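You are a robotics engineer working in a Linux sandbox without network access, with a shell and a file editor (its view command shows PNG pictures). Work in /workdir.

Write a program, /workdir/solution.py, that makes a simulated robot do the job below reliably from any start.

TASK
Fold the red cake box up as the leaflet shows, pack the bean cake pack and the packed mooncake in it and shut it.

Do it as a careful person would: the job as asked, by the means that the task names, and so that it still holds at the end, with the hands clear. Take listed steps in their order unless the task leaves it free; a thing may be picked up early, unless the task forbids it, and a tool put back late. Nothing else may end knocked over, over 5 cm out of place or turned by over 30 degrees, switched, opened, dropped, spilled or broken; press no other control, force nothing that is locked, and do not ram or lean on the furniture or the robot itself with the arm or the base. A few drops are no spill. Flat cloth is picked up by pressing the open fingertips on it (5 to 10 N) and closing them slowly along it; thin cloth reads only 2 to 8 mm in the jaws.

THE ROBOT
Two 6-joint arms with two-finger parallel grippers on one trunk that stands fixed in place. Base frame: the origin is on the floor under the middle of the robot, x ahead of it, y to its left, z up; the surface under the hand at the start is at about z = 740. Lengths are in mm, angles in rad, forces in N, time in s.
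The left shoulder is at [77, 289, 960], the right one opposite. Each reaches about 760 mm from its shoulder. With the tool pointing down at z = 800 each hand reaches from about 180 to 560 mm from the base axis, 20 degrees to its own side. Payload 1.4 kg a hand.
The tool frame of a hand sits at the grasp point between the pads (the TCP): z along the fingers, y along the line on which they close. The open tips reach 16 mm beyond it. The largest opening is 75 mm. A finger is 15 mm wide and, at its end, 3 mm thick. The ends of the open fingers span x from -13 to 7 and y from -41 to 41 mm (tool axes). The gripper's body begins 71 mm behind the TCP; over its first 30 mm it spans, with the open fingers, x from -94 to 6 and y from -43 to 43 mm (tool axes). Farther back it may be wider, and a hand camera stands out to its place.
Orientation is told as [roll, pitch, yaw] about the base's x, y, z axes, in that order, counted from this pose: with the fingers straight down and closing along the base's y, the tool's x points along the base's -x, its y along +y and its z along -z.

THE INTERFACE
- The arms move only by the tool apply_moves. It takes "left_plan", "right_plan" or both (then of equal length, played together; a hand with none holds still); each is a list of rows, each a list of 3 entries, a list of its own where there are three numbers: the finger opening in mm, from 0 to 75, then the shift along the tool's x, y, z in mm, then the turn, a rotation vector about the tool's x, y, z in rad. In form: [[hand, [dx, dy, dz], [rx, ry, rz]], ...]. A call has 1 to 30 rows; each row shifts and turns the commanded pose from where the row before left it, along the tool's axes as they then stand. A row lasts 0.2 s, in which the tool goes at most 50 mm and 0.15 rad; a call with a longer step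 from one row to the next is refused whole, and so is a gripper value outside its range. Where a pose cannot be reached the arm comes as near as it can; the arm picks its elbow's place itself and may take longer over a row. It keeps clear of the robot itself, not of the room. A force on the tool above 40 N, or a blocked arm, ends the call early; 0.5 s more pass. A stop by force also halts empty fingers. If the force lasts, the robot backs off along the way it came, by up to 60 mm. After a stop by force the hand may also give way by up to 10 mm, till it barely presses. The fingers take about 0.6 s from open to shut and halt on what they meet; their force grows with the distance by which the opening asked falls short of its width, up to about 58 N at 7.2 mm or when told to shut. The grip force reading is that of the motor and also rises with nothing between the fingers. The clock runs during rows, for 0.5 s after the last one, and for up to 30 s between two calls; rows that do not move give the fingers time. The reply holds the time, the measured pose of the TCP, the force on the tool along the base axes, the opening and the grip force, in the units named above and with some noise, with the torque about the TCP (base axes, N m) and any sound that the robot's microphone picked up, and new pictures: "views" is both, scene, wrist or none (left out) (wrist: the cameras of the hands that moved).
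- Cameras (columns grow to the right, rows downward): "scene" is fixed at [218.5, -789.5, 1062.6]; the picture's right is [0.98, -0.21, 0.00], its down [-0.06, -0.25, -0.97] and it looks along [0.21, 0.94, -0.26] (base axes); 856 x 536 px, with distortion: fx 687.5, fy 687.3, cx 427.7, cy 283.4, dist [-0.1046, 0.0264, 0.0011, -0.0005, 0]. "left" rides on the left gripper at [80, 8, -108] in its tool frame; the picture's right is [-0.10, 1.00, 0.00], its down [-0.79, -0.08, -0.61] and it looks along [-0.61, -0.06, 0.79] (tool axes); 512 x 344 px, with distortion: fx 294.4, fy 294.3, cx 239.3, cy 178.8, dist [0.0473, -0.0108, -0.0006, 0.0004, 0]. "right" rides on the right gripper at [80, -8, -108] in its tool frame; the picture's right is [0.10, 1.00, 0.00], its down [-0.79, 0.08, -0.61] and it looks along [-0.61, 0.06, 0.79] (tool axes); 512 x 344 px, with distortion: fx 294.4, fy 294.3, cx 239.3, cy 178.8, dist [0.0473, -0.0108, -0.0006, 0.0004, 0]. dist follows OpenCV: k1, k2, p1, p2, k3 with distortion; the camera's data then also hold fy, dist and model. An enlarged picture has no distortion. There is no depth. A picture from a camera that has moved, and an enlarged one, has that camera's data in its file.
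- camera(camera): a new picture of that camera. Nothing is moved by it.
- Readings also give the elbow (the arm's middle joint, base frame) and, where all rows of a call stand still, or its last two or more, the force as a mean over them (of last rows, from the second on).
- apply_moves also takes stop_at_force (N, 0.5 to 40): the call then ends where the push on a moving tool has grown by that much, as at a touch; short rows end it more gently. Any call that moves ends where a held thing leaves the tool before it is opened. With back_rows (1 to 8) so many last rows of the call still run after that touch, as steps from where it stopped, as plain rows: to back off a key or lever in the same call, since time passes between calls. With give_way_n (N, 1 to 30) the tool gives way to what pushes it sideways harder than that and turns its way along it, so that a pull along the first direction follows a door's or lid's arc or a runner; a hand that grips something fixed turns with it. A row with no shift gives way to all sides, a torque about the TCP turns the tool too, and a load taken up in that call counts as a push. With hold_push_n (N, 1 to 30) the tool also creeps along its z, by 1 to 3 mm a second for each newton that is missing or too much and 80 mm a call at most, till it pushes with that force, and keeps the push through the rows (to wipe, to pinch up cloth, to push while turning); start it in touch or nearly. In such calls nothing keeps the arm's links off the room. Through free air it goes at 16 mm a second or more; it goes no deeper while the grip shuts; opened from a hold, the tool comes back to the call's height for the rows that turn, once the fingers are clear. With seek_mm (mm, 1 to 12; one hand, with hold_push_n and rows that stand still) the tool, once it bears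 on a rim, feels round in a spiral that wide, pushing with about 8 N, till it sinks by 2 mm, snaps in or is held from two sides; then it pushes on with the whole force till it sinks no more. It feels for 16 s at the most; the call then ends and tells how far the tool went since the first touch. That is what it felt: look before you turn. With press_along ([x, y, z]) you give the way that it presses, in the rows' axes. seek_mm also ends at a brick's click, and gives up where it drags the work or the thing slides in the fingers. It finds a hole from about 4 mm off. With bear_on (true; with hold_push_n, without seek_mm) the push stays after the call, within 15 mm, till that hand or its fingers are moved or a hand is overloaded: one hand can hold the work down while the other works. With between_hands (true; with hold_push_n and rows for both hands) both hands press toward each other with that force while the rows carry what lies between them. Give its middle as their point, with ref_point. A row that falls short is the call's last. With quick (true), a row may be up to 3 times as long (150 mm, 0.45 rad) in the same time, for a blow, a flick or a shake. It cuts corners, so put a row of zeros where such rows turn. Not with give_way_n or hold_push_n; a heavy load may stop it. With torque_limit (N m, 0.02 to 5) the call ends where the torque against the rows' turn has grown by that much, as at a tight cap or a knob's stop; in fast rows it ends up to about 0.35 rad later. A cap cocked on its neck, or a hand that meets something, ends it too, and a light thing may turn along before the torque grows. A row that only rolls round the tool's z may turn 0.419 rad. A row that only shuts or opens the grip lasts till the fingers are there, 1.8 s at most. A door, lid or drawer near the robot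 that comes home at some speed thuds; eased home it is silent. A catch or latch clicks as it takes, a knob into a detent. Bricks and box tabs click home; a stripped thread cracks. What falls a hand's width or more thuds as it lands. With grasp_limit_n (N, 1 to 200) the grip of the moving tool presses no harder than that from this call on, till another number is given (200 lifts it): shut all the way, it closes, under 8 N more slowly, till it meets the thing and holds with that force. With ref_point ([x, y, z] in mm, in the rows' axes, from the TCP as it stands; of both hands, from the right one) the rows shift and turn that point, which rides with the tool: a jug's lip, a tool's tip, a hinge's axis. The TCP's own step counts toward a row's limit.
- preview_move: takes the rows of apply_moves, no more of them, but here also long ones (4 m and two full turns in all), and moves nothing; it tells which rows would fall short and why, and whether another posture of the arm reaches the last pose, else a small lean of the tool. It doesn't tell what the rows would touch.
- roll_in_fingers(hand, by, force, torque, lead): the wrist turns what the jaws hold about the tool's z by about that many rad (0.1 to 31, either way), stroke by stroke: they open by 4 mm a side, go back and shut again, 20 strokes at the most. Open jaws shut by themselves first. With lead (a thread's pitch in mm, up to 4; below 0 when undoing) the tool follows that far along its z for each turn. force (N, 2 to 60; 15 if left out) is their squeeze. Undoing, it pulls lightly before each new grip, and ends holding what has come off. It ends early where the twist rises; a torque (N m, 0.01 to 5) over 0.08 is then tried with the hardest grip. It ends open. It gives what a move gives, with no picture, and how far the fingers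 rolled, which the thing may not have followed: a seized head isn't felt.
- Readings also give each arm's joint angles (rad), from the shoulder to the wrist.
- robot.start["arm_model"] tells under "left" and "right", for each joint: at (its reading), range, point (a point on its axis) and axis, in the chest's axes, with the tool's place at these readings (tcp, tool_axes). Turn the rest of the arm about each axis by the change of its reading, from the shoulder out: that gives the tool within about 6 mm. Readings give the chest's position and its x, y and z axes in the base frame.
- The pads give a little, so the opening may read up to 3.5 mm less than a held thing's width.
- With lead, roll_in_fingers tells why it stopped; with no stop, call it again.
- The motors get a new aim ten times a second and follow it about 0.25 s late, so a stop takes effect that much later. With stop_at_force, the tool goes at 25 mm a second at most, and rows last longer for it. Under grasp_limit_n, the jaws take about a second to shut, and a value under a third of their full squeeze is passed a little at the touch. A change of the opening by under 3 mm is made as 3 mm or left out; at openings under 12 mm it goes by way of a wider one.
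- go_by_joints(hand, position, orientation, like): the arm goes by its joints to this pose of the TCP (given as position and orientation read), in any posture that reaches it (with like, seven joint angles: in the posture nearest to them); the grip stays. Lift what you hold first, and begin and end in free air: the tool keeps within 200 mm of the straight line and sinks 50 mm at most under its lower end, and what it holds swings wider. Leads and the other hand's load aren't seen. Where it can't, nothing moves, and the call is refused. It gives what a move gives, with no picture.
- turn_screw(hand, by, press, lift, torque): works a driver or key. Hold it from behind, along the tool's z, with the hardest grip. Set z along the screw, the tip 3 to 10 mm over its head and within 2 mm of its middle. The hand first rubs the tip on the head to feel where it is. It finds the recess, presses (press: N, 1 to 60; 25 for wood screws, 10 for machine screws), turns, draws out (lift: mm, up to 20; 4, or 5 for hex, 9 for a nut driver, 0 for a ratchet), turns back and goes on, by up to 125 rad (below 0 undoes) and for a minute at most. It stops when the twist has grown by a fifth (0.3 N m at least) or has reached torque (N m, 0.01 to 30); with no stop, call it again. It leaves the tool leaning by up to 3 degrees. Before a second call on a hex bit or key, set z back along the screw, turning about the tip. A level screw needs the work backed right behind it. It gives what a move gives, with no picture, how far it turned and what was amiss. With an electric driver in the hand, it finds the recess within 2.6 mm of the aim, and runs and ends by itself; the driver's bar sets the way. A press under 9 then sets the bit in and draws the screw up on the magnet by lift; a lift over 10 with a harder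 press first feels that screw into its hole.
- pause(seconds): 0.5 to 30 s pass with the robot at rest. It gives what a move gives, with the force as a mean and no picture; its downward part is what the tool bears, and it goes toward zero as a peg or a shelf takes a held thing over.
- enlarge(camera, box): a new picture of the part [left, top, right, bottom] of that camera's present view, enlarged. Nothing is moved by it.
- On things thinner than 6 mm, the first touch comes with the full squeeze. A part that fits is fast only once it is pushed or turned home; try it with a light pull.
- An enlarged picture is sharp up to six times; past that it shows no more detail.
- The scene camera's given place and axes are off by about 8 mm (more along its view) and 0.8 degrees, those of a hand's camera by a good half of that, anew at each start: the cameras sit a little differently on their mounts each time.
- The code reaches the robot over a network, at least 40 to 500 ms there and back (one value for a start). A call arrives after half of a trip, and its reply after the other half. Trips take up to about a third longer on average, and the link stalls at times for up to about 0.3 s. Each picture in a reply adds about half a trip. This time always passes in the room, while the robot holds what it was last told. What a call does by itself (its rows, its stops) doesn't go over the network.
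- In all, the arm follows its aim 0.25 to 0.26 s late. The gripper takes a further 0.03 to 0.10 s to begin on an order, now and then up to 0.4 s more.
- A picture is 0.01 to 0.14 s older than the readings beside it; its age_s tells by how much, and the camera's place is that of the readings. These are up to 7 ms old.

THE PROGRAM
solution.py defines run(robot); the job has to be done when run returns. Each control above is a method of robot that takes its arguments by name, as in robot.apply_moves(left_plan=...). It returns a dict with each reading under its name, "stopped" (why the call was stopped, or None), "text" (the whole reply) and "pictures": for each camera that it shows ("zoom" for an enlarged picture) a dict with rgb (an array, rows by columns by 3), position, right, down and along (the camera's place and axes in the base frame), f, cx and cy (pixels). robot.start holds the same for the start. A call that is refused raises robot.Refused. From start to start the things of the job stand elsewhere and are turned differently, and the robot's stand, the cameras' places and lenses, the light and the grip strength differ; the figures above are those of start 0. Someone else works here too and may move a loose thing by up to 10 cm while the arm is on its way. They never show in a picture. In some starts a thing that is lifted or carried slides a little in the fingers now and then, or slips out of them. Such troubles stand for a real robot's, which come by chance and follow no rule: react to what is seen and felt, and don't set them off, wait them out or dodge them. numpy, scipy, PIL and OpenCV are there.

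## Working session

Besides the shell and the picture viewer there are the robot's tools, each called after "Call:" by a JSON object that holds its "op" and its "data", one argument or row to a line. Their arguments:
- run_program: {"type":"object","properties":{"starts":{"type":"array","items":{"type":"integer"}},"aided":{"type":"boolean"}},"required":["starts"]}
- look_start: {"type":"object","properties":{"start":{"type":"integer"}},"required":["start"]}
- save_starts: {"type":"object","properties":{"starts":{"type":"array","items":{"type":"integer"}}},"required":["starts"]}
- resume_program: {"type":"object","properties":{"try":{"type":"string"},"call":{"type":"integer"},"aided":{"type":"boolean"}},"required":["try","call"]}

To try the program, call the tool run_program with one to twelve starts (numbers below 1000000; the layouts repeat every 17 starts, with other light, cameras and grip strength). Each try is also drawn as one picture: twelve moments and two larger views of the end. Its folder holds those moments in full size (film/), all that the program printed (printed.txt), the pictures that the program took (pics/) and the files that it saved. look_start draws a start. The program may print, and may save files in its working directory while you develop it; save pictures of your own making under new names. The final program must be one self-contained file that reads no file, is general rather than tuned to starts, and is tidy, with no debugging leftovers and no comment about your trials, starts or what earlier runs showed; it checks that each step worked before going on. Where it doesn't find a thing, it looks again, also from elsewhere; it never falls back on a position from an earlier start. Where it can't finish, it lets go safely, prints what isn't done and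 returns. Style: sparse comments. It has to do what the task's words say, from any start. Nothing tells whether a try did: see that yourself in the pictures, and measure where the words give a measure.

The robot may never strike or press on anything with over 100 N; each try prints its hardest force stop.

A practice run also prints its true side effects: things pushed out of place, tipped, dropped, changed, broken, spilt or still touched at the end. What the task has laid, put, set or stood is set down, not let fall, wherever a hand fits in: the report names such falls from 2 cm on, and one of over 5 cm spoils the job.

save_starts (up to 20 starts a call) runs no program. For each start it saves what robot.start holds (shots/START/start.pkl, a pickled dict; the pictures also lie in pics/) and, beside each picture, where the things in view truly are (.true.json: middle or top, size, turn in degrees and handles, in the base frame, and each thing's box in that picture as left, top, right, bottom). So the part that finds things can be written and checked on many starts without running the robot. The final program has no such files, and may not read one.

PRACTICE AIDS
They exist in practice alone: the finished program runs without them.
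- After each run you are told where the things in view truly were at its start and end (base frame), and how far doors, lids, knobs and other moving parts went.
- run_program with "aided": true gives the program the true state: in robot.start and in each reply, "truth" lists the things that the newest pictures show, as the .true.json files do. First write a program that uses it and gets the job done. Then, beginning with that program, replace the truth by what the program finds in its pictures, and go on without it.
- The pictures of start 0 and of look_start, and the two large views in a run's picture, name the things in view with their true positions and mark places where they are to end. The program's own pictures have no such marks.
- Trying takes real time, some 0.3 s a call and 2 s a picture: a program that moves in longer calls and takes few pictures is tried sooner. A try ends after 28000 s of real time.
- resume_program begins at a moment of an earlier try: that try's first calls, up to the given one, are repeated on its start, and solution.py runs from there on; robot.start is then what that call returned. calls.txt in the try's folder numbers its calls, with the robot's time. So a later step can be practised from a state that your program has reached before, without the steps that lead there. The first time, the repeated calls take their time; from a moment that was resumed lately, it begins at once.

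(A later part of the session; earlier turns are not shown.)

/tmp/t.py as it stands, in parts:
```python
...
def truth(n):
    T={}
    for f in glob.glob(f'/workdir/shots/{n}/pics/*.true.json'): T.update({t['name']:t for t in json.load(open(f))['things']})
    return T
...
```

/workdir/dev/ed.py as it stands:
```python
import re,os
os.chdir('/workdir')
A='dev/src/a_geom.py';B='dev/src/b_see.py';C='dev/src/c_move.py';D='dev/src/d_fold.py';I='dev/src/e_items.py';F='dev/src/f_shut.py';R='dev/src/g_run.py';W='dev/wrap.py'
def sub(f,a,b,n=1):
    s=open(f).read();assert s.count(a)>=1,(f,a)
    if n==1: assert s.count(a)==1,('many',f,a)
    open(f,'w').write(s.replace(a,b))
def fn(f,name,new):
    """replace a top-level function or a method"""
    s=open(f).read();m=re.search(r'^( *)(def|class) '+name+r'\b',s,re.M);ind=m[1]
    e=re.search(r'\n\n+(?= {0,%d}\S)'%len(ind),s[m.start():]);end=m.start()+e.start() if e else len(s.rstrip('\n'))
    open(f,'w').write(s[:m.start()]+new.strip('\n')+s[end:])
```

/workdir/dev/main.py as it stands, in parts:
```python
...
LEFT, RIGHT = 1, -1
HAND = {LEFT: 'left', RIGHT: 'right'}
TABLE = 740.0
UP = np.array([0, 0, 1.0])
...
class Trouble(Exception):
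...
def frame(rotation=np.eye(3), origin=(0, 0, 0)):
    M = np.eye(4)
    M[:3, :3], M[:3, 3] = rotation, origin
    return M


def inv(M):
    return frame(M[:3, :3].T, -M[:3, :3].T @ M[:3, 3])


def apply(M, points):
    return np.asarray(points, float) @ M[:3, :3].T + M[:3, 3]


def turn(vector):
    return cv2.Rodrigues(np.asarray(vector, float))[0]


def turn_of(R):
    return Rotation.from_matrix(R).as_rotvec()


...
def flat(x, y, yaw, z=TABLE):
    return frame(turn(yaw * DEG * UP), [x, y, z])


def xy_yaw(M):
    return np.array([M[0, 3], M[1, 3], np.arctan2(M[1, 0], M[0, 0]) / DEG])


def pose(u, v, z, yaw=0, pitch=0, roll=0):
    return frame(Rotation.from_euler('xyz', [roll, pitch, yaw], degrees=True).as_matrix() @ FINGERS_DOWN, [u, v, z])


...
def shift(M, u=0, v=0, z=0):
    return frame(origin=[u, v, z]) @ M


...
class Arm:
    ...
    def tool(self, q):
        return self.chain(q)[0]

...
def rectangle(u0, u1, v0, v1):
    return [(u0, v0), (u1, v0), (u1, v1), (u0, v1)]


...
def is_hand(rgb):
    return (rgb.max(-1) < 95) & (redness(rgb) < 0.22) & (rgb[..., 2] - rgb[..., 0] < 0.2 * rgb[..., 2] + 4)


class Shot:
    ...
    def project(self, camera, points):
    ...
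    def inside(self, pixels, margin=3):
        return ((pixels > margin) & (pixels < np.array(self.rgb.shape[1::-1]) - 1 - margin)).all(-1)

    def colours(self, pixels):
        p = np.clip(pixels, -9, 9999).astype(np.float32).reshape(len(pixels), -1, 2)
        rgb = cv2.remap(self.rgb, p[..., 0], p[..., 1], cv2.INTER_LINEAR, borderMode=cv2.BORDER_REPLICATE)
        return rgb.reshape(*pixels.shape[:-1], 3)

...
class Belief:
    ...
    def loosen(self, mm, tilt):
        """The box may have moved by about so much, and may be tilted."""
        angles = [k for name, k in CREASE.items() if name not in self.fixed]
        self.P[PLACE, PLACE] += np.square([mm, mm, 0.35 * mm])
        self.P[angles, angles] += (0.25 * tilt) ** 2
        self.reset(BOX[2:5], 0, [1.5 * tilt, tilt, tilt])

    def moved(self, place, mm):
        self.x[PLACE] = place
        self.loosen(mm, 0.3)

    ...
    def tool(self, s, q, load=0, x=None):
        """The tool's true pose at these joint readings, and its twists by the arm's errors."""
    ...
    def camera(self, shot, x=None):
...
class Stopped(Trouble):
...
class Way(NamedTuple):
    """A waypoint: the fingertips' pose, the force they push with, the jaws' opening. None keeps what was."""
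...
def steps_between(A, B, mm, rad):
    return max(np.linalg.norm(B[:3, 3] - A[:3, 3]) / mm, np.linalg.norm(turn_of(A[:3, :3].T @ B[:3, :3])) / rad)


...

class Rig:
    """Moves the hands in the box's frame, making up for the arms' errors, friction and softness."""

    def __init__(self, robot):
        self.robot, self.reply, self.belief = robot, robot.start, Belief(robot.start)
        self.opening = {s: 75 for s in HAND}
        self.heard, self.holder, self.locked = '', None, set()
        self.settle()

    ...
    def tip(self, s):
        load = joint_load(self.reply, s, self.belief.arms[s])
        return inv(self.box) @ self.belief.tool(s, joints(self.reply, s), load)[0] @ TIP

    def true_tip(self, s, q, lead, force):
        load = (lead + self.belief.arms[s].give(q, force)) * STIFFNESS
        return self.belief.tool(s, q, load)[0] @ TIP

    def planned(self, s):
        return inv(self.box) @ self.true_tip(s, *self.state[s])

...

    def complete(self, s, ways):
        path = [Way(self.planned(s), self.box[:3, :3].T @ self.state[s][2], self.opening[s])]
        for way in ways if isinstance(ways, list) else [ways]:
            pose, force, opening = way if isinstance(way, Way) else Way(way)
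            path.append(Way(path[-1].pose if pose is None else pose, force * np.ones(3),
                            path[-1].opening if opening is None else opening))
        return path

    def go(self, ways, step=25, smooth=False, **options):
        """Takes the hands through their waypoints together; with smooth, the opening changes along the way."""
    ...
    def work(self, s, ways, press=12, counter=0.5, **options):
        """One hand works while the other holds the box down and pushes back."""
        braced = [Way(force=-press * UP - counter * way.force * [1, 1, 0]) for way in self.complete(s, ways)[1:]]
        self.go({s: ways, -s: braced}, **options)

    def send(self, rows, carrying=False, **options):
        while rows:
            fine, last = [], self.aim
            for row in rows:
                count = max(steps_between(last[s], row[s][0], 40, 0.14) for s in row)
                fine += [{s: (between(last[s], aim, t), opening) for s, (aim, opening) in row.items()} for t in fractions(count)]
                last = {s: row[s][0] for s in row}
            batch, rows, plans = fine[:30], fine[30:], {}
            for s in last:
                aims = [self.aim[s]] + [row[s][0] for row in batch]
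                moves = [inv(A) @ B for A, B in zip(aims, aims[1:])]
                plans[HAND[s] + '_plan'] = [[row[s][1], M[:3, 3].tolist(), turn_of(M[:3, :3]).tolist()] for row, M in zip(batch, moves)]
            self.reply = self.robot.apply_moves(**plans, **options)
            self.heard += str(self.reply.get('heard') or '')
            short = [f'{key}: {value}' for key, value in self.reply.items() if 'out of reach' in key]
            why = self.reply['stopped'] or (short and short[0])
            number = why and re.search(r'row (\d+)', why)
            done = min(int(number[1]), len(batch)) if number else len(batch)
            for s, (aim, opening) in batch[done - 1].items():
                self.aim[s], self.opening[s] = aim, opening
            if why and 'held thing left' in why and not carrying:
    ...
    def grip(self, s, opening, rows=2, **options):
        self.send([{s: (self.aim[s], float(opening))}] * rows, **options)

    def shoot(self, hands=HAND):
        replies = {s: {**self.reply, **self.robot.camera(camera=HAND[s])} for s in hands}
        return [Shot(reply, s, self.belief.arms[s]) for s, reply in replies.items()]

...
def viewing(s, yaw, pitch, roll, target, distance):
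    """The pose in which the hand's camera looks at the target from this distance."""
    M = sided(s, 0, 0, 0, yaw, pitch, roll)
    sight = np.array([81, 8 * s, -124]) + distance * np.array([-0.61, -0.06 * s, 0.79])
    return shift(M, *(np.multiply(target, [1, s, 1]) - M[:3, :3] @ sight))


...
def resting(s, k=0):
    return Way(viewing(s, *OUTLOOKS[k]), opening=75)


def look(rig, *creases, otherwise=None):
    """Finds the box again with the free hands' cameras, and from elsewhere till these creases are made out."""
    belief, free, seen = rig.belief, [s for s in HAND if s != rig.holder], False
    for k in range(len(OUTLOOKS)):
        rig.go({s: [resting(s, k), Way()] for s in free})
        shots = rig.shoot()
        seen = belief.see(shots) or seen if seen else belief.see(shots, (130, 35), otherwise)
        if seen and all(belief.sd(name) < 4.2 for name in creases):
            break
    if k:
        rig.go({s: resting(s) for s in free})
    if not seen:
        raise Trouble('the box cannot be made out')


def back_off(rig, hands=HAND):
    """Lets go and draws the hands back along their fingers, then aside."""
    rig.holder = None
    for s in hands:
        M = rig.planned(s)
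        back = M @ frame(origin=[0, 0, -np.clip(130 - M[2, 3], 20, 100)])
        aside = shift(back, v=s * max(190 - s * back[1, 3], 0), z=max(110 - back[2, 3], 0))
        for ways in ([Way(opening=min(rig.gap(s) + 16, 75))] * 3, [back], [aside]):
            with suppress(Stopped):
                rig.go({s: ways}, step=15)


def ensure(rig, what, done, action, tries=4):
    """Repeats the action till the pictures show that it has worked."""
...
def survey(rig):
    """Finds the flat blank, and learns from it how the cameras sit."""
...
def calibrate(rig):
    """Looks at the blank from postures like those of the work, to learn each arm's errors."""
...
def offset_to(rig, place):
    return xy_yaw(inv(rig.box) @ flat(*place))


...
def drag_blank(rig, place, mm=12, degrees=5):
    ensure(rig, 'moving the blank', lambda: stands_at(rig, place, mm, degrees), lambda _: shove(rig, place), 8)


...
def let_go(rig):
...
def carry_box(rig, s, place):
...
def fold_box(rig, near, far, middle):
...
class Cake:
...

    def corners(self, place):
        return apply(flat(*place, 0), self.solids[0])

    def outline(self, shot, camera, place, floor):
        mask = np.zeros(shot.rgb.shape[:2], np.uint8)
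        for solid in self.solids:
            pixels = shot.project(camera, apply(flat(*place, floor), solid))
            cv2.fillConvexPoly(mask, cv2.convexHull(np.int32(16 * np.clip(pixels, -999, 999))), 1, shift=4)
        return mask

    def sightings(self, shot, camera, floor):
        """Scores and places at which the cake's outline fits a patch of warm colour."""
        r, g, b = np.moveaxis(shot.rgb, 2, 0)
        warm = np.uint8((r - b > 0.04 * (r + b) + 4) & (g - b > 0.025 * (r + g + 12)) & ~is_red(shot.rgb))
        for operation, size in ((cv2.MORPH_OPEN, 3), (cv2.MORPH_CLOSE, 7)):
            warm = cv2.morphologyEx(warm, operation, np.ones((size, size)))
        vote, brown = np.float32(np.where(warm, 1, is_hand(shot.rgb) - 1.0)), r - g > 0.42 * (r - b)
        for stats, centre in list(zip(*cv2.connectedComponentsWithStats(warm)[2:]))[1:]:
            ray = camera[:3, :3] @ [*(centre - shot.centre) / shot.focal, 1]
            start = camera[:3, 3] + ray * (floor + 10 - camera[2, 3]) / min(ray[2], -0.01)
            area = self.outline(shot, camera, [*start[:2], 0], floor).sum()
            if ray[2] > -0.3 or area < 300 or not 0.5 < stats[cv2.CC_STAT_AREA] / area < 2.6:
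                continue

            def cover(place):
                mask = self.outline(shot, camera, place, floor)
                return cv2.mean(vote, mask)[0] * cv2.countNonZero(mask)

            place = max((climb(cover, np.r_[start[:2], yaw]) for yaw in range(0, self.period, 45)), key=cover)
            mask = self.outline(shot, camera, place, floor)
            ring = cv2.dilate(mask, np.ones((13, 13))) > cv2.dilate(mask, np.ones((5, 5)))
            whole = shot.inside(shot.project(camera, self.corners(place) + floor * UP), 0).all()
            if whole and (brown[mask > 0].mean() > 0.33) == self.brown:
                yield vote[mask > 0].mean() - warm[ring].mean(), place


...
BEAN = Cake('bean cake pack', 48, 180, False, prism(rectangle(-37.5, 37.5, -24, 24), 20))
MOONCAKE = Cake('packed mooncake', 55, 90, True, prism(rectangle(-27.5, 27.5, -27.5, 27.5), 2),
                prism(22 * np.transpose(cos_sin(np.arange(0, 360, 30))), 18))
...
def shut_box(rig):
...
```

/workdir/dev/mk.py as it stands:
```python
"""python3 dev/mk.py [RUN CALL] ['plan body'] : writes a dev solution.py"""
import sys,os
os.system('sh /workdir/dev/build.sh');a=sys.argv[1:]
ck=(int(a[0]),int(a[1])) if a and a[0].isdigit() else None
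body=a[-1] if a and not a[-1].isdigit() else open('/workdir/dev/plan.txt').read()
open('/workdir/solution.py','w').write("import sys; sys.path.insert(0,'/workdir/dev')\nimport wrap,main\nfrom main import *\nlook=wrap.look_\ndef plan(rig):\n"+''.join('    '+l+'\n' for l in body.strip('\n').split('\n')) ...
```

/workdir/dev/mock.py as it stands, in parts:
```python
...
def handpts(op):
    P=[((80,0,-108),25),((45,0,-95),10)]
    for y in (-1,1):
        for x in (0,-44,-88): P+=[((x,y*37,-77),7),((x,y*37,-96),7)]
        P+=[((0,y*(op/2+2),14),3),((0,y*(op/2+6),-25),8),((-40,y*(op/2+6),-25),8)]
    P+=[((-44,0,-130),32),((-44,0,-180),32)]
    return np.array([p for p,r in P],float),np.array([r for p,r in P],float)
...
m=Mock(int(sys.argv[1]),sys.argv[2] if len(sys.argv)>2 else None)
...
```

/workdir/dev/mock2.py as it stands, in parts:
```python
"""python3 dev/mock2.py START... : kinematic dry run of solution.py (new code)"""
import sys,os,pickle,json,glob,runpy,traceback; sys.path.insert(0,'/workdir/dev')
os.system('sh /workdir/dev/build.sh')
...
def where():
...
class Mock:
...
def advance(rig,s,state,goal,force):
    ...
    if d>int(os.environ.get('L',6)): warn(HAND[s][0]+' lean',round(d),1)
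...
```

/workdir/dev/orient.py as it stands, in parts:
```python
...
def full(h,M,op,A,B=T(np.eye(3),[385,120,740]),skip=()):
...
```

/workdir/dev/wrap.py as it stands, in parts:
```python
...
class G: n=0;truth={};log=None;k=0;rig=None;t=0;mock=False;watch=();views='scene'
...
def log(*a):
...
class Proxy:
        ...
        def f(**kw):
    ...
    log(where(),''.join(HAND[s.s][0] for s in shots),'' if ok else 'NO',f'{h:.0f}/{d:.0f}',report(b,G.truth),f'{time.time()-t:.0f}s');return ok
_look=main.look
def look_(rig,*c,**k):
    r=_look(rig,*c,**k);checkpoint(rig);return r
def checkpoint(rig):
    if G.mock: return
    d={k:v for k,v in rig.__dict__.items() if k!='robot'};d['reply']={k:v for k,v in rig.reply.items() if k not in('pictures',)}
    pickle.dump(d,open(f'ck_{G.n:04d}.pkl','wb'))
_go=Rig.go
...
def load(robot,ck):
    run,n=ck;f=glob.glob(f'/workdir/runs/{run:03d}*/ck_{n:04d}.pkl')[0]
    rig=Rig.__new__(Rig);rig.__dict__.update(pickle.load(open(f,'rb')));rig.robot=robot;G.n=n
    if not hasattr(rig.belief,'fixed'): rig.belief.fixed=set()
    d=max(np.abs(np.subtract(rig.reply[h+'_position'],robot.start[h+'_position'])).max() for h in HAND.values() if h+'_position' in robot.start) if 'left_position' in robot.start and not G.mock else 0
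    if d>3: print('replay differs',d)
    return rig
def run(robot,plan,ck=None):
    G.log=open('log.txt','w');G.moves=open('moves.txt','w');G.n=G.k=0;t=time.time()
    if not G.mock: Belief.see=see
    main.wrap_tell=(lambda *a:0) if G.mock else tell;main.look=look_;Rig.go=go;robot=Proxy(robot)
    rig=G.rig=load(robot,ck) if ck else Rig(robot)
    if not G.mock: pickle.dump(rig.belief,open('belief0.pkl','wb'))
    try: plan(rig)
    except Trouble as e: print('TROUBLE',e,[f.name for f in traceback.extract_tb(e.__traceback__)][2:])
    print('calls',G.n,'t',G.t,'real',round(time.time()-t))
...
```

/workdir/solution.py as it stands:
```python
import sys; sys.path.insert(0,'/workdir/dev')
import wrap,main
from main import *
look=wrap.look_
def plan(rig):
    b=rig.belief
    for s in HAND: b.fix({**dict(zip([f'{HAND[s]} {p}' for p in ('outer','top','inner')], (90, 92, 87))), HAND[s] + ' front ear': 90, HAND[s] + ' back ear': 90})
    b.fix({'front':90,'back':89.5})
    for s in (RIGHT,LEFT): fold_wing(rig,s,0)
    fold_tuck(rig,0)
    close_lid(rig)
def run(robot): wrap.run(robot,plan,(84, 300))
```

View /tmp/a.png

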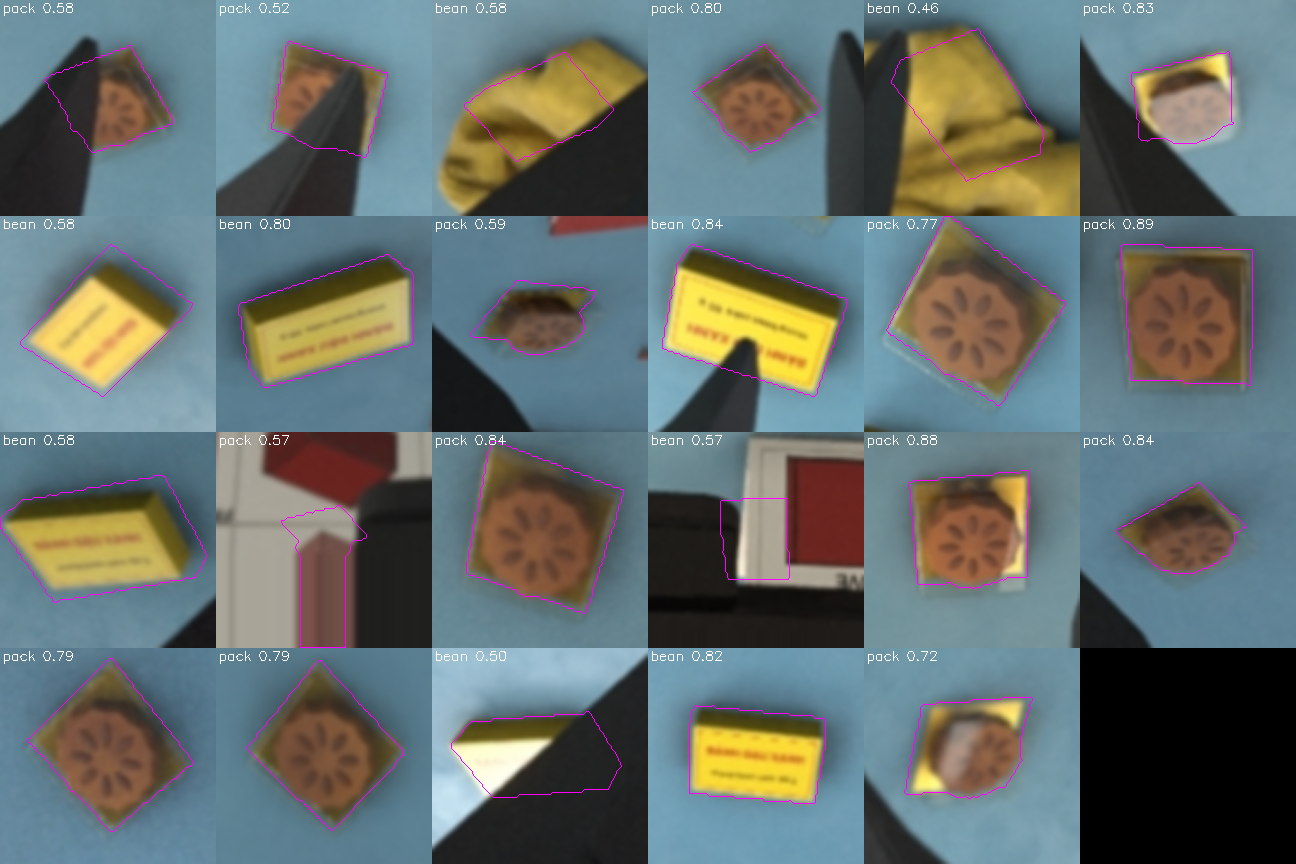

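```bash
cd /workdir; python3 - <<'E'
import sys;sys.path.insert(0,'/workdir/dev')
from ed import *
s=open(I).read()
s=s.replace("def outline(self, shot, camera, place, floor):","def outline(self, shot, camera, place):").replace("apply(flat(*place, floor), solid)","apply(flat(*place), solid)")
s=s.replace("def sightings(self, shot, camera, floor):","def sightings(self, shot, camera):").replace("(floor + 10 -","(TABLE + 10 -").replace(", floor)",")")
s=s.replace("self.corners(place) + floor * UP","apply(flat(*place), self.solids[0])").replace('''    def corners(self, place):
        return apply(flat(*place, 0), self.solids[0])

''','').replace("rectangle(-27.5, 27.5, -27.5, 27.5)","rectangle(-26.5, 26.5, -26.5, 26.5)")
s=s.replace("if whole and (brown[mask > 0].mean() > 0.33) == self.brown:","if whole and ((r - b) / (r + b + 12))[mask > 0].mean() > 0.1 and (brown[mask > 0].mean() > 0.33) == self.brown:")
s+='''LEAN, GENTLE = 25, 6


def see_cake(rig, cake, shots):
    found = [seen for shot in shots for seen in cake.sightings(shot, rig.belief.camera(shot)[0]) if seen[0] > 0.62]
    if found:
        rig.cakes[cake] = max(found, key=lambda seen: seen[0])[1]
    return bool(found)


def in_box(rig, cake):
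    """The cake's place in the box's frame, or None if it lies outside."""
    place = offset_to(rig, rig.cakes[cake])
    return place if rig.locked and (np.abs(place[:2]) < [60, 80]).all() else None


def look_down(rig, x, y):
    """Beside the standing lid, the hand keeps to the front."""
    near_lid = [v > -200 for v in (rig.planned(RIGHT)[1, 3], y - rig.belief.place[1])]
    x = np.clip(x, 330, rig.belief.place[0] - 20 if rig.locked and near_lid[1] else 480)
    M = inv(rig.box) @ flat(x, y, 0) @ viewing(RIGHT, 0, 10, 0, (0, 0, 0), 320)
    via = [pose(-100, -200, M[2, 3], 0, 5)] if rig.locked and near_lid[0] != near_lid[1] else []
    rig.go({RIGHT: via + [Way(M, opening=75), Way()]})
    return rig.shoot([RIGHT])


def locate(rig, cake):
    last, box = [rig.cakes[cake][:2]] if cake in rig.cakes else [], rig.belief.place[:2]
    for x, y in last + [box - [0, 0 if rig.locked else 200], (330, -100), (480, -150), (480, -330), (330, -330), (400, -230)]:
        with suppress(Stopped):
            if see_cake(rig, cake, look_down(rig, x, y)):
                return
    raise Trouble(f'the {cake.name} is not to be found')


def grasp(rig, place, lean, z=0):
    return inv(rig.box) @ flat(*place) @ pose(5, 0, z, 0, -lean)


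def choose_grasp(rig, cake, leans):
    x, y, yaw = rig.cakes[cake]
    yaws = sorted(np.arange(-110 + (yaw + 110) % cake.period, 130, cake.period), key=lambda yaw: abs(yaw - 10))
    for lean in leans:
        for yaw in yaws:
            M = grasp(rig, (x, y, yaw), lean)
            if rig.reaches(RIGHT, shift(M, z=60), M, shift(M, -8)):
                return M, lean
    return None, None


def release(rig, opening):
    rig.grip(RIGHT, opening)
    rig.grip(RIGHT, opening, 1, grasp_limit_n=200)


def holds(rig, cake):
    return abs(rig.gap(RIGHT) - cake.width) < 5


def take(rig, cake, leans):
    """Looks again on the way down, since the cake may be moved. Gives the hand's lean and height."""
    def astray():
        seen = see_cake(rig, cake, rig.shoot([RIGHT]))
        u, v, yaw = xy_yaw(inv(flat(*aimed)) @ flat(*rig.cakes[cake]))
        if not seen:
            raise Stopped(f'the {cake.name} is out of sight')
        return abs(u) > 14 or abs(v - 0) > 5 or abs((yaw + cake.period / 2) % cake.period - cake.period / 2) > 8

    for _ in range(5):
        aimed, (M, lean) = rig.cakes[cake], choose_grasp(rig, cake, leans)
        if M is None:
            raise Stopped(f'the {cake.name} is out of reach')
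        rig.go({RIGHT: [Way(shift(M, z=np.clip(rig.planned(RIGHT)[2, 3], 38, 80)), opening=75), shift(M, z=38), Way()]})
        if astray():
            continue
        rig.go({RIGHT: [shift(M, z=12), Way()]}, step=8)
        if not astray():
            break
        rig.go({RIGHT: shift(M, z=38)})
    else:
        raise Stopped(f'the {cake.name} does not lie between the fingers')
    rig.go({RIGHT: Way(M, -3 * UP)}, step=6)
    z = rig.tip(RIGHT)[2, 3] + 5
    rig.go({RIGHT: [shift(M, z=z + 1), Way()]})
    for _ in range(5):
        gap = rig.gap(RIGHT)
        rig.grip(RIGHT, 0, grasp_limit_n=GENTLE)
        if gap - rig.gap(RIGHT) < 0.5:
            break
    if not holds(rig, cake):
        raise Stopped(f'the fingers have missed the {cake.name}')
    return lean, z


def carry_cake(rig, cake, ways, M):
    """Sets the cake down at M, or back where it was if the way is barred."""
    home = rig.planned(RIGHT)
    try:
        rig.go({RIGHT: [shift(home, z=32)] + ways + [shift(M, z=14)]}, carrying=True, step=20)
        rig.go({RIGHT: [M, Way(shift(M, z=-3), -1.5 * UP)]}, carrying=True, step=6)
    except Stopped:
        if holds(rig, cake):
            here = rig.planned(RIGHT)
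            rig.go({RIGHT: [shift(here, z=100 - here[2, 3]), shift(home, z=100), shift(home, z=10), home]}, step=15)
        else:
            rig.cakes[cake] = xy_yaw(rig.box @ rig.tip(RIGHT))
        raise
    M = shift(M, z=rig.tip(RIGHT)[2, 3] + 1 - M[2, 3])
    rig.go({RIGHT: M})
    release(rig, cake.width + 9)
    M = M @ frame(origin=[0, 0, -40])
    rig.go({RIGHT: [M, shift(M, -15, 0, 70)]}, step=15)


def free_spot(rig, cake, shots, limit):
    """The nearest bit of bare table to the right of the work."""
    spots = np.mgrid[345:501:15, limit - 25:limit - 190:-15].reshape(2, -1).T
    disc = np.array([(x, y) for x in range(-60, 61, 15) for y in range(-60, 61, 15) if np.hypot(x, y) < 65])
    points = np.dstack([spots[:, None] + disc, np.full((len(spots), len(disc)), TABLE)])
    blueness = []
    for shot in shots:
        pixels = shot.project(rig.belief.camera(shot)[0], points)
        r, _, b = np.moveaxis(shot.colours(pixels), -1, 0)
        blueness.append(np.where(shot.inside(pixels) & ~is_hand(shot.colours(pixels)), (b - r) / (b + r + 12), 0))
    best, worst = np.max(blueness, 0), np.min(blueness, 0)
    cost = np.linalg.norm(spots - rig.cakes[cake][:2], axis=1) + 3000 * ((best < 0.5 * np.median(best)) | (worst < -0.15)).mean(1)
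    for other, place in rig.cakes.items():
        cost += 3000 * (np.linalg.norm(spots - place[:2], axis=1) < 110) * (other is not cake)
    return spots[cost.argmin()]


def set_aside(rig, cake, shots, limit):
    """Brings the cake to the right of `limit`, and to where it can be taken as packing needs."""
    def attempt(_):
        lean, z = take(rig, cake, (LEAN, 12, 35, 0, -10))
        place = [*free_spot(rig, cake, shots, limit), 0]
        M = grasp(rig, place, lean, z)
        carry_cake(rig, cake, [shift(M, z=32)], M)
        rig.cakes[cake] = np.array(place)

    def handy():
        locate(rig, cake)
        return in_box(rig, cake) is not None or rig.cakes[cake][1] < limit and choose_grasp(rig, cake, [LEAN])[0] is not None

    ensure(rig, f'setting the {cake.name} aside', handy, attempt, 5)


def pack(rig, cake, v, shots):
    def attempt(_):
        z = take(rig, cake, [LEAN])[1] + 3
        ways = [pose(u, v, z + up, 0, -LEAN) for u, v, up in ((-16, -185, 32), (-16, -170, 95), (-16, v, 95), (-3, v, 55))]
        carry_cake(rig, cake, ways, pose(9, v, z, 0, -LEAN))
        rig.cakes[cake] = xy_yaw(rig.box @ flat(4, v, 0, 0))

    def packed():
        set_aside(rig, cake, shots, rig.belief.place[1] - 170)
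        return in_box(rig, cake) is not None

    ensure(rig, f'packing the {cake.name}', packed, attempt, 5)


def make_room(rig, side):
    """Pushes the bean cake pack toward a side wall, but short of where the lid's wing comes down."""
    def span():
        return side * apply(flat(*offset_to(rig, rig.cakes[BEAN]), 0), BEAN.solids[0])[:, 1]

    def attempt(_):
        u, v, _ = offset_to(rig, rig.cakes[BEAN])
        first, last = (pose(np.clip(u, -15, 9), side * v, 10, 0, -LEAN) for v in (span().min() - 12, span().min() + 68 - span().max() - 3))
        rig.go({RIGHT: [Way(shift(first, -25, 0, 95), opening=0), shift(first, -12, 0, 50), first]}, step=15)
        rig.go({RIGHT: [last, Way(), shift(last, 0, -10 * side, 3)]}, step=4)
        rig.go({RIGHT: [shift(last, -12, -10 * side, 50), shift(last, -25, -10 * side, 95)]}, step=15)
        locate(rig, BEAN)

    ensure(rig, 'making room in the box', lambda: span().min() > 16 or span().max() > 66, attempt)


def pack_cakes(rig, shots):
    pack(rig, BEAN, 15, shots)
    side = LEFT if in_box(rig, BEAN)[1] > -20 else RIGHT
    make_room(rig, side)
    look(rig)
    pack(rig, MOONCAKE, -22 * side, shots)
    rig.belief.loosen(5, 0.3)
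    look(rig)


'''
open(I,'w').write(s.replace("abs(v - 0)","abs(v)"))
sub(C,"self.heard, self.holder, self.locked = '', None, set()","self.heard, self.holder, self.locked, self.cakes = '', None, set(), {}")
sub(C,"    def complete(self, s, ways):",'''    def reaches(self, s, *poses):
        state, aims = self.state[s], [self.aim[s]]
        for M in poses:
            try:
                state = self.advance(s, state, self.box @ M, np.zeros(3))
            except Stopped:
                return False
            if steps_between(self.true_tip(s, *state), self.box @ M, 4, 0.06) > 1:
                return False
            aims.append(self.belief.arms[s].tool(state[0]))
        return 'short: row' not in self.robot.preview_move(**{HAND[s] + '_plan': plan(aims, [75] * len(poses))})['text']

    def complete(self, s, ways):''')
sub(C,"""                aims = [self.aim[s]] + [row[s][0] for row in batch]
                moves = [inv(A) @ B for A, B in zip(aims, aims[1:])]
                plans[HAND[s] + '_plan'] = [[row[s][1], M[:3, 3].tolist(), turn_of(M[:3, :3]).tolist()] for row, M in zip(batch, moves)]
""","""                plans[HAND[s] + '_plan'] = plan([self.aim[s]] + [row[s][0] for row in batch], [row[s][1] for row in batch])
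""")
sub(C,"class Rig:",'''def plan(aims, openings):
    moves = [inv(A) @ B for A, B in zip(aims, aims[1:])]
    return [[opening, M[:3, 3].tolist(), turn_of(M[:3, :3]).tolist()] for opening, M in zip(openings, moves)]


class Rig:''')
s=open(C).read().replace("def plan(aims","def rows_through(aims").replace("': plan(aims","': rows_through(aims").replace("= plan([self","= rows_through([self");open(C,'w').write(s)
fn(C,'back_off','''
def back_off(rig):
    """Lets go and draws the hands back along their fingers, then aside."""
    rig.holder = None
    for s in HAND:
        M, opening = rig.planned(s), min(rig.gap(s) + 16, 75)
        back = M @ frame(origin=[0, 0, -np.clip(130 - M[2, 3], 20, 100)])
        aside = shift(back, v=s * max(190 - s * back[1, 3], 0), z=max(110 - back[2, 3], 0))
        with suppress(Stopped):
            rig.grip(s, opening)
            rig.grip(s, opening, 1, grasp_limit_n=200)
        for way in (back, aside):
            with suppress(Stopped):
                rig.go({s: way}, step=15)
''')
sub(C,"""        rig.go({s: [resting(s, k), Way()] for s in free})
        shots = rig.shoot()""","""        with suppress(Stopped):
            rig.go({s: [resting(s, k), Way()] for s in free})
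        shots = rig.shoot()""")
open(R,'w').write('''# ---------------------------------------------------------------- the job

def places(rig):
    """Where the box stands for each stage: within reach, on the table, and short of the leaflet."""
    x, y, _ = rig.belief.place
    y, built = np.clip(y, 100, 135), max(x - 30, 400)
    return (min(max(x, min(x + 20, 260)), max(320, x - 70)), y, 0), (max(362, x + 10), y, 0), (built, 115, 0), (built, 60, 0)


def prepare(rig):
    shots = survey(rig)
    rig.places, rig.table = places(rig), [shot for shot in shots if shot.s == RIGHT]
    for cake in (BEAN, MOONCAKE):
        see_cake(rig, cake, shots)
    for cake in (BEAN, MOONCAKE):
        set_aside(rig, cake, rig.table, rig.places[2][1] - 335)
    look(rig)
    drag_blank(rig, rig.places[0])
    calibrate(rig)


def fold_up(rig):
    near, far, middle, last = rig.places
    fold_box(rig, near, far, middle)
    carry_box(rig, RIGHT, last)
    let_go(rig)


def fill(rig):
    pack_cakes(rig, rig.table)
''')
sub(W,"    if not hasattr(rig.belief,'fixed'): rig.belief.fixed=set()\n","    if not hasattr(rig.belief,'fixed'): rig.belief.fixed=set()\n    rig.cakes={c:rig.__dict__.get('cakes',{})[c.name] for c in (BEAN,MOONCAKE) if c.name in rig.__dict__.get('cakes',{})}\n    if hasattr(rig,'table'): rig.table=pickle.load(open(glob.glob(f'/workdir/runs/{rig.table:03d}*/table.pkl')[0],'rb'))\n")
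sub(W,"    pickle.dump(d,open(f'ck_","""    d['cakes']={c.name:p for c,p in rig.cakes.items()}
    if 'table' in d:
        if not os.path.exists('table.pkl'): pickle.dump(rig.table,open('table.pkl','wb'))
        d['table']=int(os.path.basename(os.getcwd())[:3])
    pickle.dump(d,open(f'ck_""")
sub(W,"_look=main.look\n",'''_see_cake=main.see_cake
def see_cake_(rig,cake,shots):
    ok=_see_cake(rig,cake,shots);t=G.truth.get(cake.name);p=rig.cakes.get(cake)
    if G.mock: return ok
    L=[f'{sc:.2f}' for s in shots for sc,_ in cake.sightings(s,rig.belief.camera(s)[0]) if sc>.4]
    log(where(),cake.name[:4],L,'NO' if not ok else f'{p.round()} box{offset_to(rig,p).round()}',f"d{(p[:2]-t['centre'][:2]).round()} {(p[2]-t['yaw']+cake.period/2)%cake.period-cake.period/2:.0f}" if t and ok else t and t['centre'],f"tilt{t['tilt']} z{t['centre'][2]}" if t and (t['tilt'] or t['centre'][2]>756) else '')
    S=[]
    for s in shots: c=copy.copy(s);c.rgb=cv2.imencode('.png',s.rgb.round().clip(0,255).astype(np.uint8))[1];S.append((c,rig.belief.camera(s)[0]))
    pickle.dump(dict(shots=S,cake=cake.name,truth=t),open(f'cake_{G.n:04d}_{cake.name[0]}.pkl','wb'));return ok
_look=main.look
''')
sub(W,"main.look=look_;Rig","main.look=look_;main.see_cake=see_cake_;Rig")
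E
cat > dev/plan.txt <<'E'
if not hasattr(rig,'places'): prepare(rig);wrap.checkpoint(rig)
if not rig.locked=={1,-1} or rig.holder: fold_up(rig)
fill(rig)
shut_box(rig)
E
cat > dev/mock_items.py <<'E'
def preview(s,right_plan):
    rig=wrap.G.rig;M=rig.aim[-1]
    for o,d,r in right_plan:
        M=M@frame(turn(r),d);P,rr=handpts(75);P=apply(M,P)
        if (np.hypot(np.maximum(P[:,0]-166,0),np.maximum(P[:,2]-835,0))-rr).min()<8: return {'text':'would fall short: row 1'}
    return {'text':''}
Mock.preview_move=preview
def mock_see(rig,cake,shots):
    t=m.tr[cake.name];rig.cakes.setdefault(cake,np.array([*t['centre'][:2],t['yaw']]));rig.mock_cake=cake
    if 'make_room' in str([f.name for f in traceback.extract_stack()]): rig.cakes[cake]=xy_yaw(rig.box@flat(4,44,0,0))
    return True
wrap._see_cake=mock_see
main.holds=lambda rig,cake:True
main.free_spot=lambda rig,cake,shots,limit:np.array([345 if cake is BEAN else 460,limit-25.])
E
python3 dev/mk.py; grep -n "def plan" solution.py; (python3 dev/mock2.py 0 2 5 7 8 9 > /tmp/m1.txt 2>&1 &  python3 dev/mock2.py 11 13 14 15 > /tmp/m2.txt 2>&1; wait); sleep 20; cat /tmp/m1.txt /tmp/m2.txt | cut -c1-220
```

```text
5:def plan(rig):
== start 0 [356.0, 134.0, 741.0]
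calls 260 t 640.0999999999998 real 9
!! survey:889 | l lean 8, r lean 8
!! calibrate:905 | r lean 12
!! bend_wing:980 lift_edge:971 | fing-body 24
!! raise_front:1055 | l body 15
!! raise_front:1060 | body-body 26
!! fold_ear:1151 | body-cam 28
!! roll_side:1213 | j5-j5 17
!! fold_ear:1150 | l lean 6
!! carry_cake:1431 | body-j5 16
!! carry_cake:1444 | body-j5 7
!! look_down:1355 | body-j5 16
!! attempt:1504 | body-j5 16
!! fold_tuck:1559 | l lean 9
!! fold_tuck:1562 | l lean 8
== start 2 [383.0, 148.0, 741.0]
calls 276 t 669.5999999999997 real 10
!! survey:889 | l lean 8, r lean 8
!! reaches:736 | r lean 24
!! calibrate:905 | r lean 12
!! bend_wing:980 lift_edge:971 | fing-body 24
!! raise_front:1060 | body-body 26
!! fold_ear:1151 | body-cam 28
!! roll_side:1213 | body-j5 15, j5-j5 18
!! roll_side:1218 | body-j5 29
!! roll_side:1219 | body-j5 29
!! fold_ear:1150 | l lean 6
!! carry_cake:1431 | body-j5 16
!! carry_cake:1444 | body-j5 7
!! look_down:1355 | body-j5 16
!! attempt:1504 | body-j5 16
!! fold_tuck:1559 | l lean 9
!! fold_tuck:1562 | l lean 7
== start 5 [271.0, 136.0, 741.0]
calls 255 t 628.1999999999999 real 9
!! survey:889 | l lean 8, r lean 8
!! calibrate:905 | r lean 13
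!! bend_wing:980 lift_edge:971 | fing-body 29, body-j5 27
!! raise_front:1055 | l body 0
!! raise_front:1056 | l body 10
!! raise_front:1060 | body-body 26
!! fold_ear:1151 | body-cam 28
!! roll_side:1213 | j5-j5 17
!! fold_ear:1150 | l lean 6
!! carry_cake:1431 | body-j5 16
!! carry_cake:1444 | body-j5 7
!! look_down:1355 | body-j5 16
!! attempt:1504 | body-j5 16
!! fold_tuck:1559 | l lean 9
!! fold_tuck:1562 | l lean 8
== start 7 [407.0, 87.0, 741.0]
calls 259 t 633.9999999999999 real 9
!! survey:889 | l lean 8, r lean 8
!! calibrate:905 | r lean 9
!! bend_wing:980 lift_edge:971 | fing-body 22
!! raise_front:1060 | body-body 22
!! roll_side:1213 | body-j5 14
!! fold_ear:1150 | l lean 6
!! carry_cake:1431 | body-j5 16
!! carry_cake:1444 | body-j5 7
!! look_down:1355 | body-j5 16
!! attempt:1504 | body-j5 16
!! fold_tuck:1559 | l lean 9
!! fold_tuck:1562 | l lean 8
== start 8 [222.0, 234.0, 741.0]
calls 282 t 677.8999999999996 real 10
!! survey:889 | l lean 8, r lean 8
!! take:1414 | r body 4
!! calibrate:905 | r lean 12
!! bend_wing:980 lift_edge:971 | body-j5 27
!! raise_front:1055 | l body 11
!! raise_front:1060 | body-body 26
!! fold_ear:1151 | body-cam 28
!! roll_side:1213 | j5-j5 17
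!! roll_side:1219 | body-j5 30
!! fold_ear:1150 | l lean 6
!! carry_cake:1431 | body-j5 16
!! carry_cake:1444 | body-j5 7
!! look_down:1355 | body-j5 16
!! attempt:1504 | body-j5 16
!! fold_tuck:1559 | l lean 9
!! fold_tuck:1562 | l lean 7
== start 9 [311.0, 195.0, 741.0]
calls 272 t 656.7999999999996 real 9
!! survey:889 | l lean 8, r lean 8
!! calibrate:905 | r lean 12
!! bend_wing:980 lift_edge:971 | fing-body 24
!! raise_front:1055 | l body 11
!! raise_front:1060 | body-body 26
!! fold_ear:1151 | body-cam 28
!! roll_side:1213 | j5-j5 17
!! roll_side:1219 | body-j5 30
!! fold_ear:1150 | l lean 6
!! carry_cake:1431 | body-j5 16
!! carry_cake:1444 | body-j5 7
!! look_down:1355 | body-j5 16
!! attempt:1504 | body-j5 16
!! fold_tuck:1559 | l lean 9
!! fold_tuck:1562 | l lean 8
== start 11 [298.0, -2.0, 741.0]
calls 250 t 630.9999999999998 real 9
!! survey:889 | r lean 8, l lean 8
!! calibrate:905 | r lean 8
!! bend_wing:980 lift_edge:971 | fing-body 24
!! raise_front:1055 | l body 11
!! raise_front:1060 | body-body 26
!! roll_side:1213 | body-j5 17, j5-j5 24
!! fold_ear:1150 | l lean 6
!! carry_cake:1431 | body-j5 16
!! carry_cake:1444 | body-j5 7
!! look_down:1355 | body-j5 16
!! attempt:1504 | body-j5 16
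!! fold_tuck:1559 | l lean 9
!! fold_tuck:1562 | l lean 7
== start 13 [431.0, 265.0, 741.0]
calls 277 t 668.8999999999996 real 10
!! survey:889 | r lean 8, l lean 8
!! calibrate:905 | r lean 16
!! bend_wing:980 lift_edge:969 | fing-body 30
!! bend_wing:980 lift_edge:971 | fing-body 20
!! raise_front:1060 | body-body 25
!! raise_back:1087 | l lean 12
!! fold_ear:1151 | body-cam 30
!! roll_side:1213 | body-j5 14, j5-j5 21
!! roll_side:1218 | body-j5 30
!! roll_side:1219 | body-j5 29
!! fold_ear:1150 | l lean 6
!! carry_cake:1431 | body-j5 16
!! carry_cake:1444 | body-j5 7
!! look_down:1355 | body-j5 16
!! attempt:1504 | body-j5 16
!! fold_tuck:1559 | l lean 9
!! fold_tuck:1562 | l lean 7
== start 14 [288.0, 208.0, 741.0]
calls 277 t 670.3999999999997 real 10
!! survey:889 | l lean 8, r lean 8
!! reaches:736 | r lean 16
!! drag_blank:941 shove:934 | l body 15, r body -5
!! calibrate:905 | r lean 12
!! bend_wing:980 lift_edge:971 | fing-body 27, body-j5 26
!! raise_front:1055 | l body 11
!! raise_front:1060 | body-body 26
!! fold_ear:1151 | body-cam 28
!! roll_side:1213 | j5-j5 17
!! fold_ear:1150 | l lean 6
!! carry_cake:1431 | body-j5 16
!! carry_cake:1444 | body-j5 7
!! look_down:1355 | body-j5 16
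!! attempt:1504 | body-j5 16
!! fold_tuck:1559 | l lean 9
!! fold_tuck:1562 | l lean 8
== start 15 [321.0, 102.0, 741.0]
setting the bean cake pack aside: the bean cake pack is out of reach
setting the bean cake pack aside: the bean cake pack is out of reach
setting the bean cake pack aside: the bean cake pack is out of reach
setting the bean cake pack aside: the bean cake pack is out of reach
setting the bean cake pack aside: the bean cake pack is out of reach
TROUBLE setting the bean cake pack aside ['prepare', 'set_aside', 'ensure']
calls 89 t 76.80000000000001 real 1
!! survey:889 | r lean 8, l lean 8
!! reaches:736 | r lean 23
```

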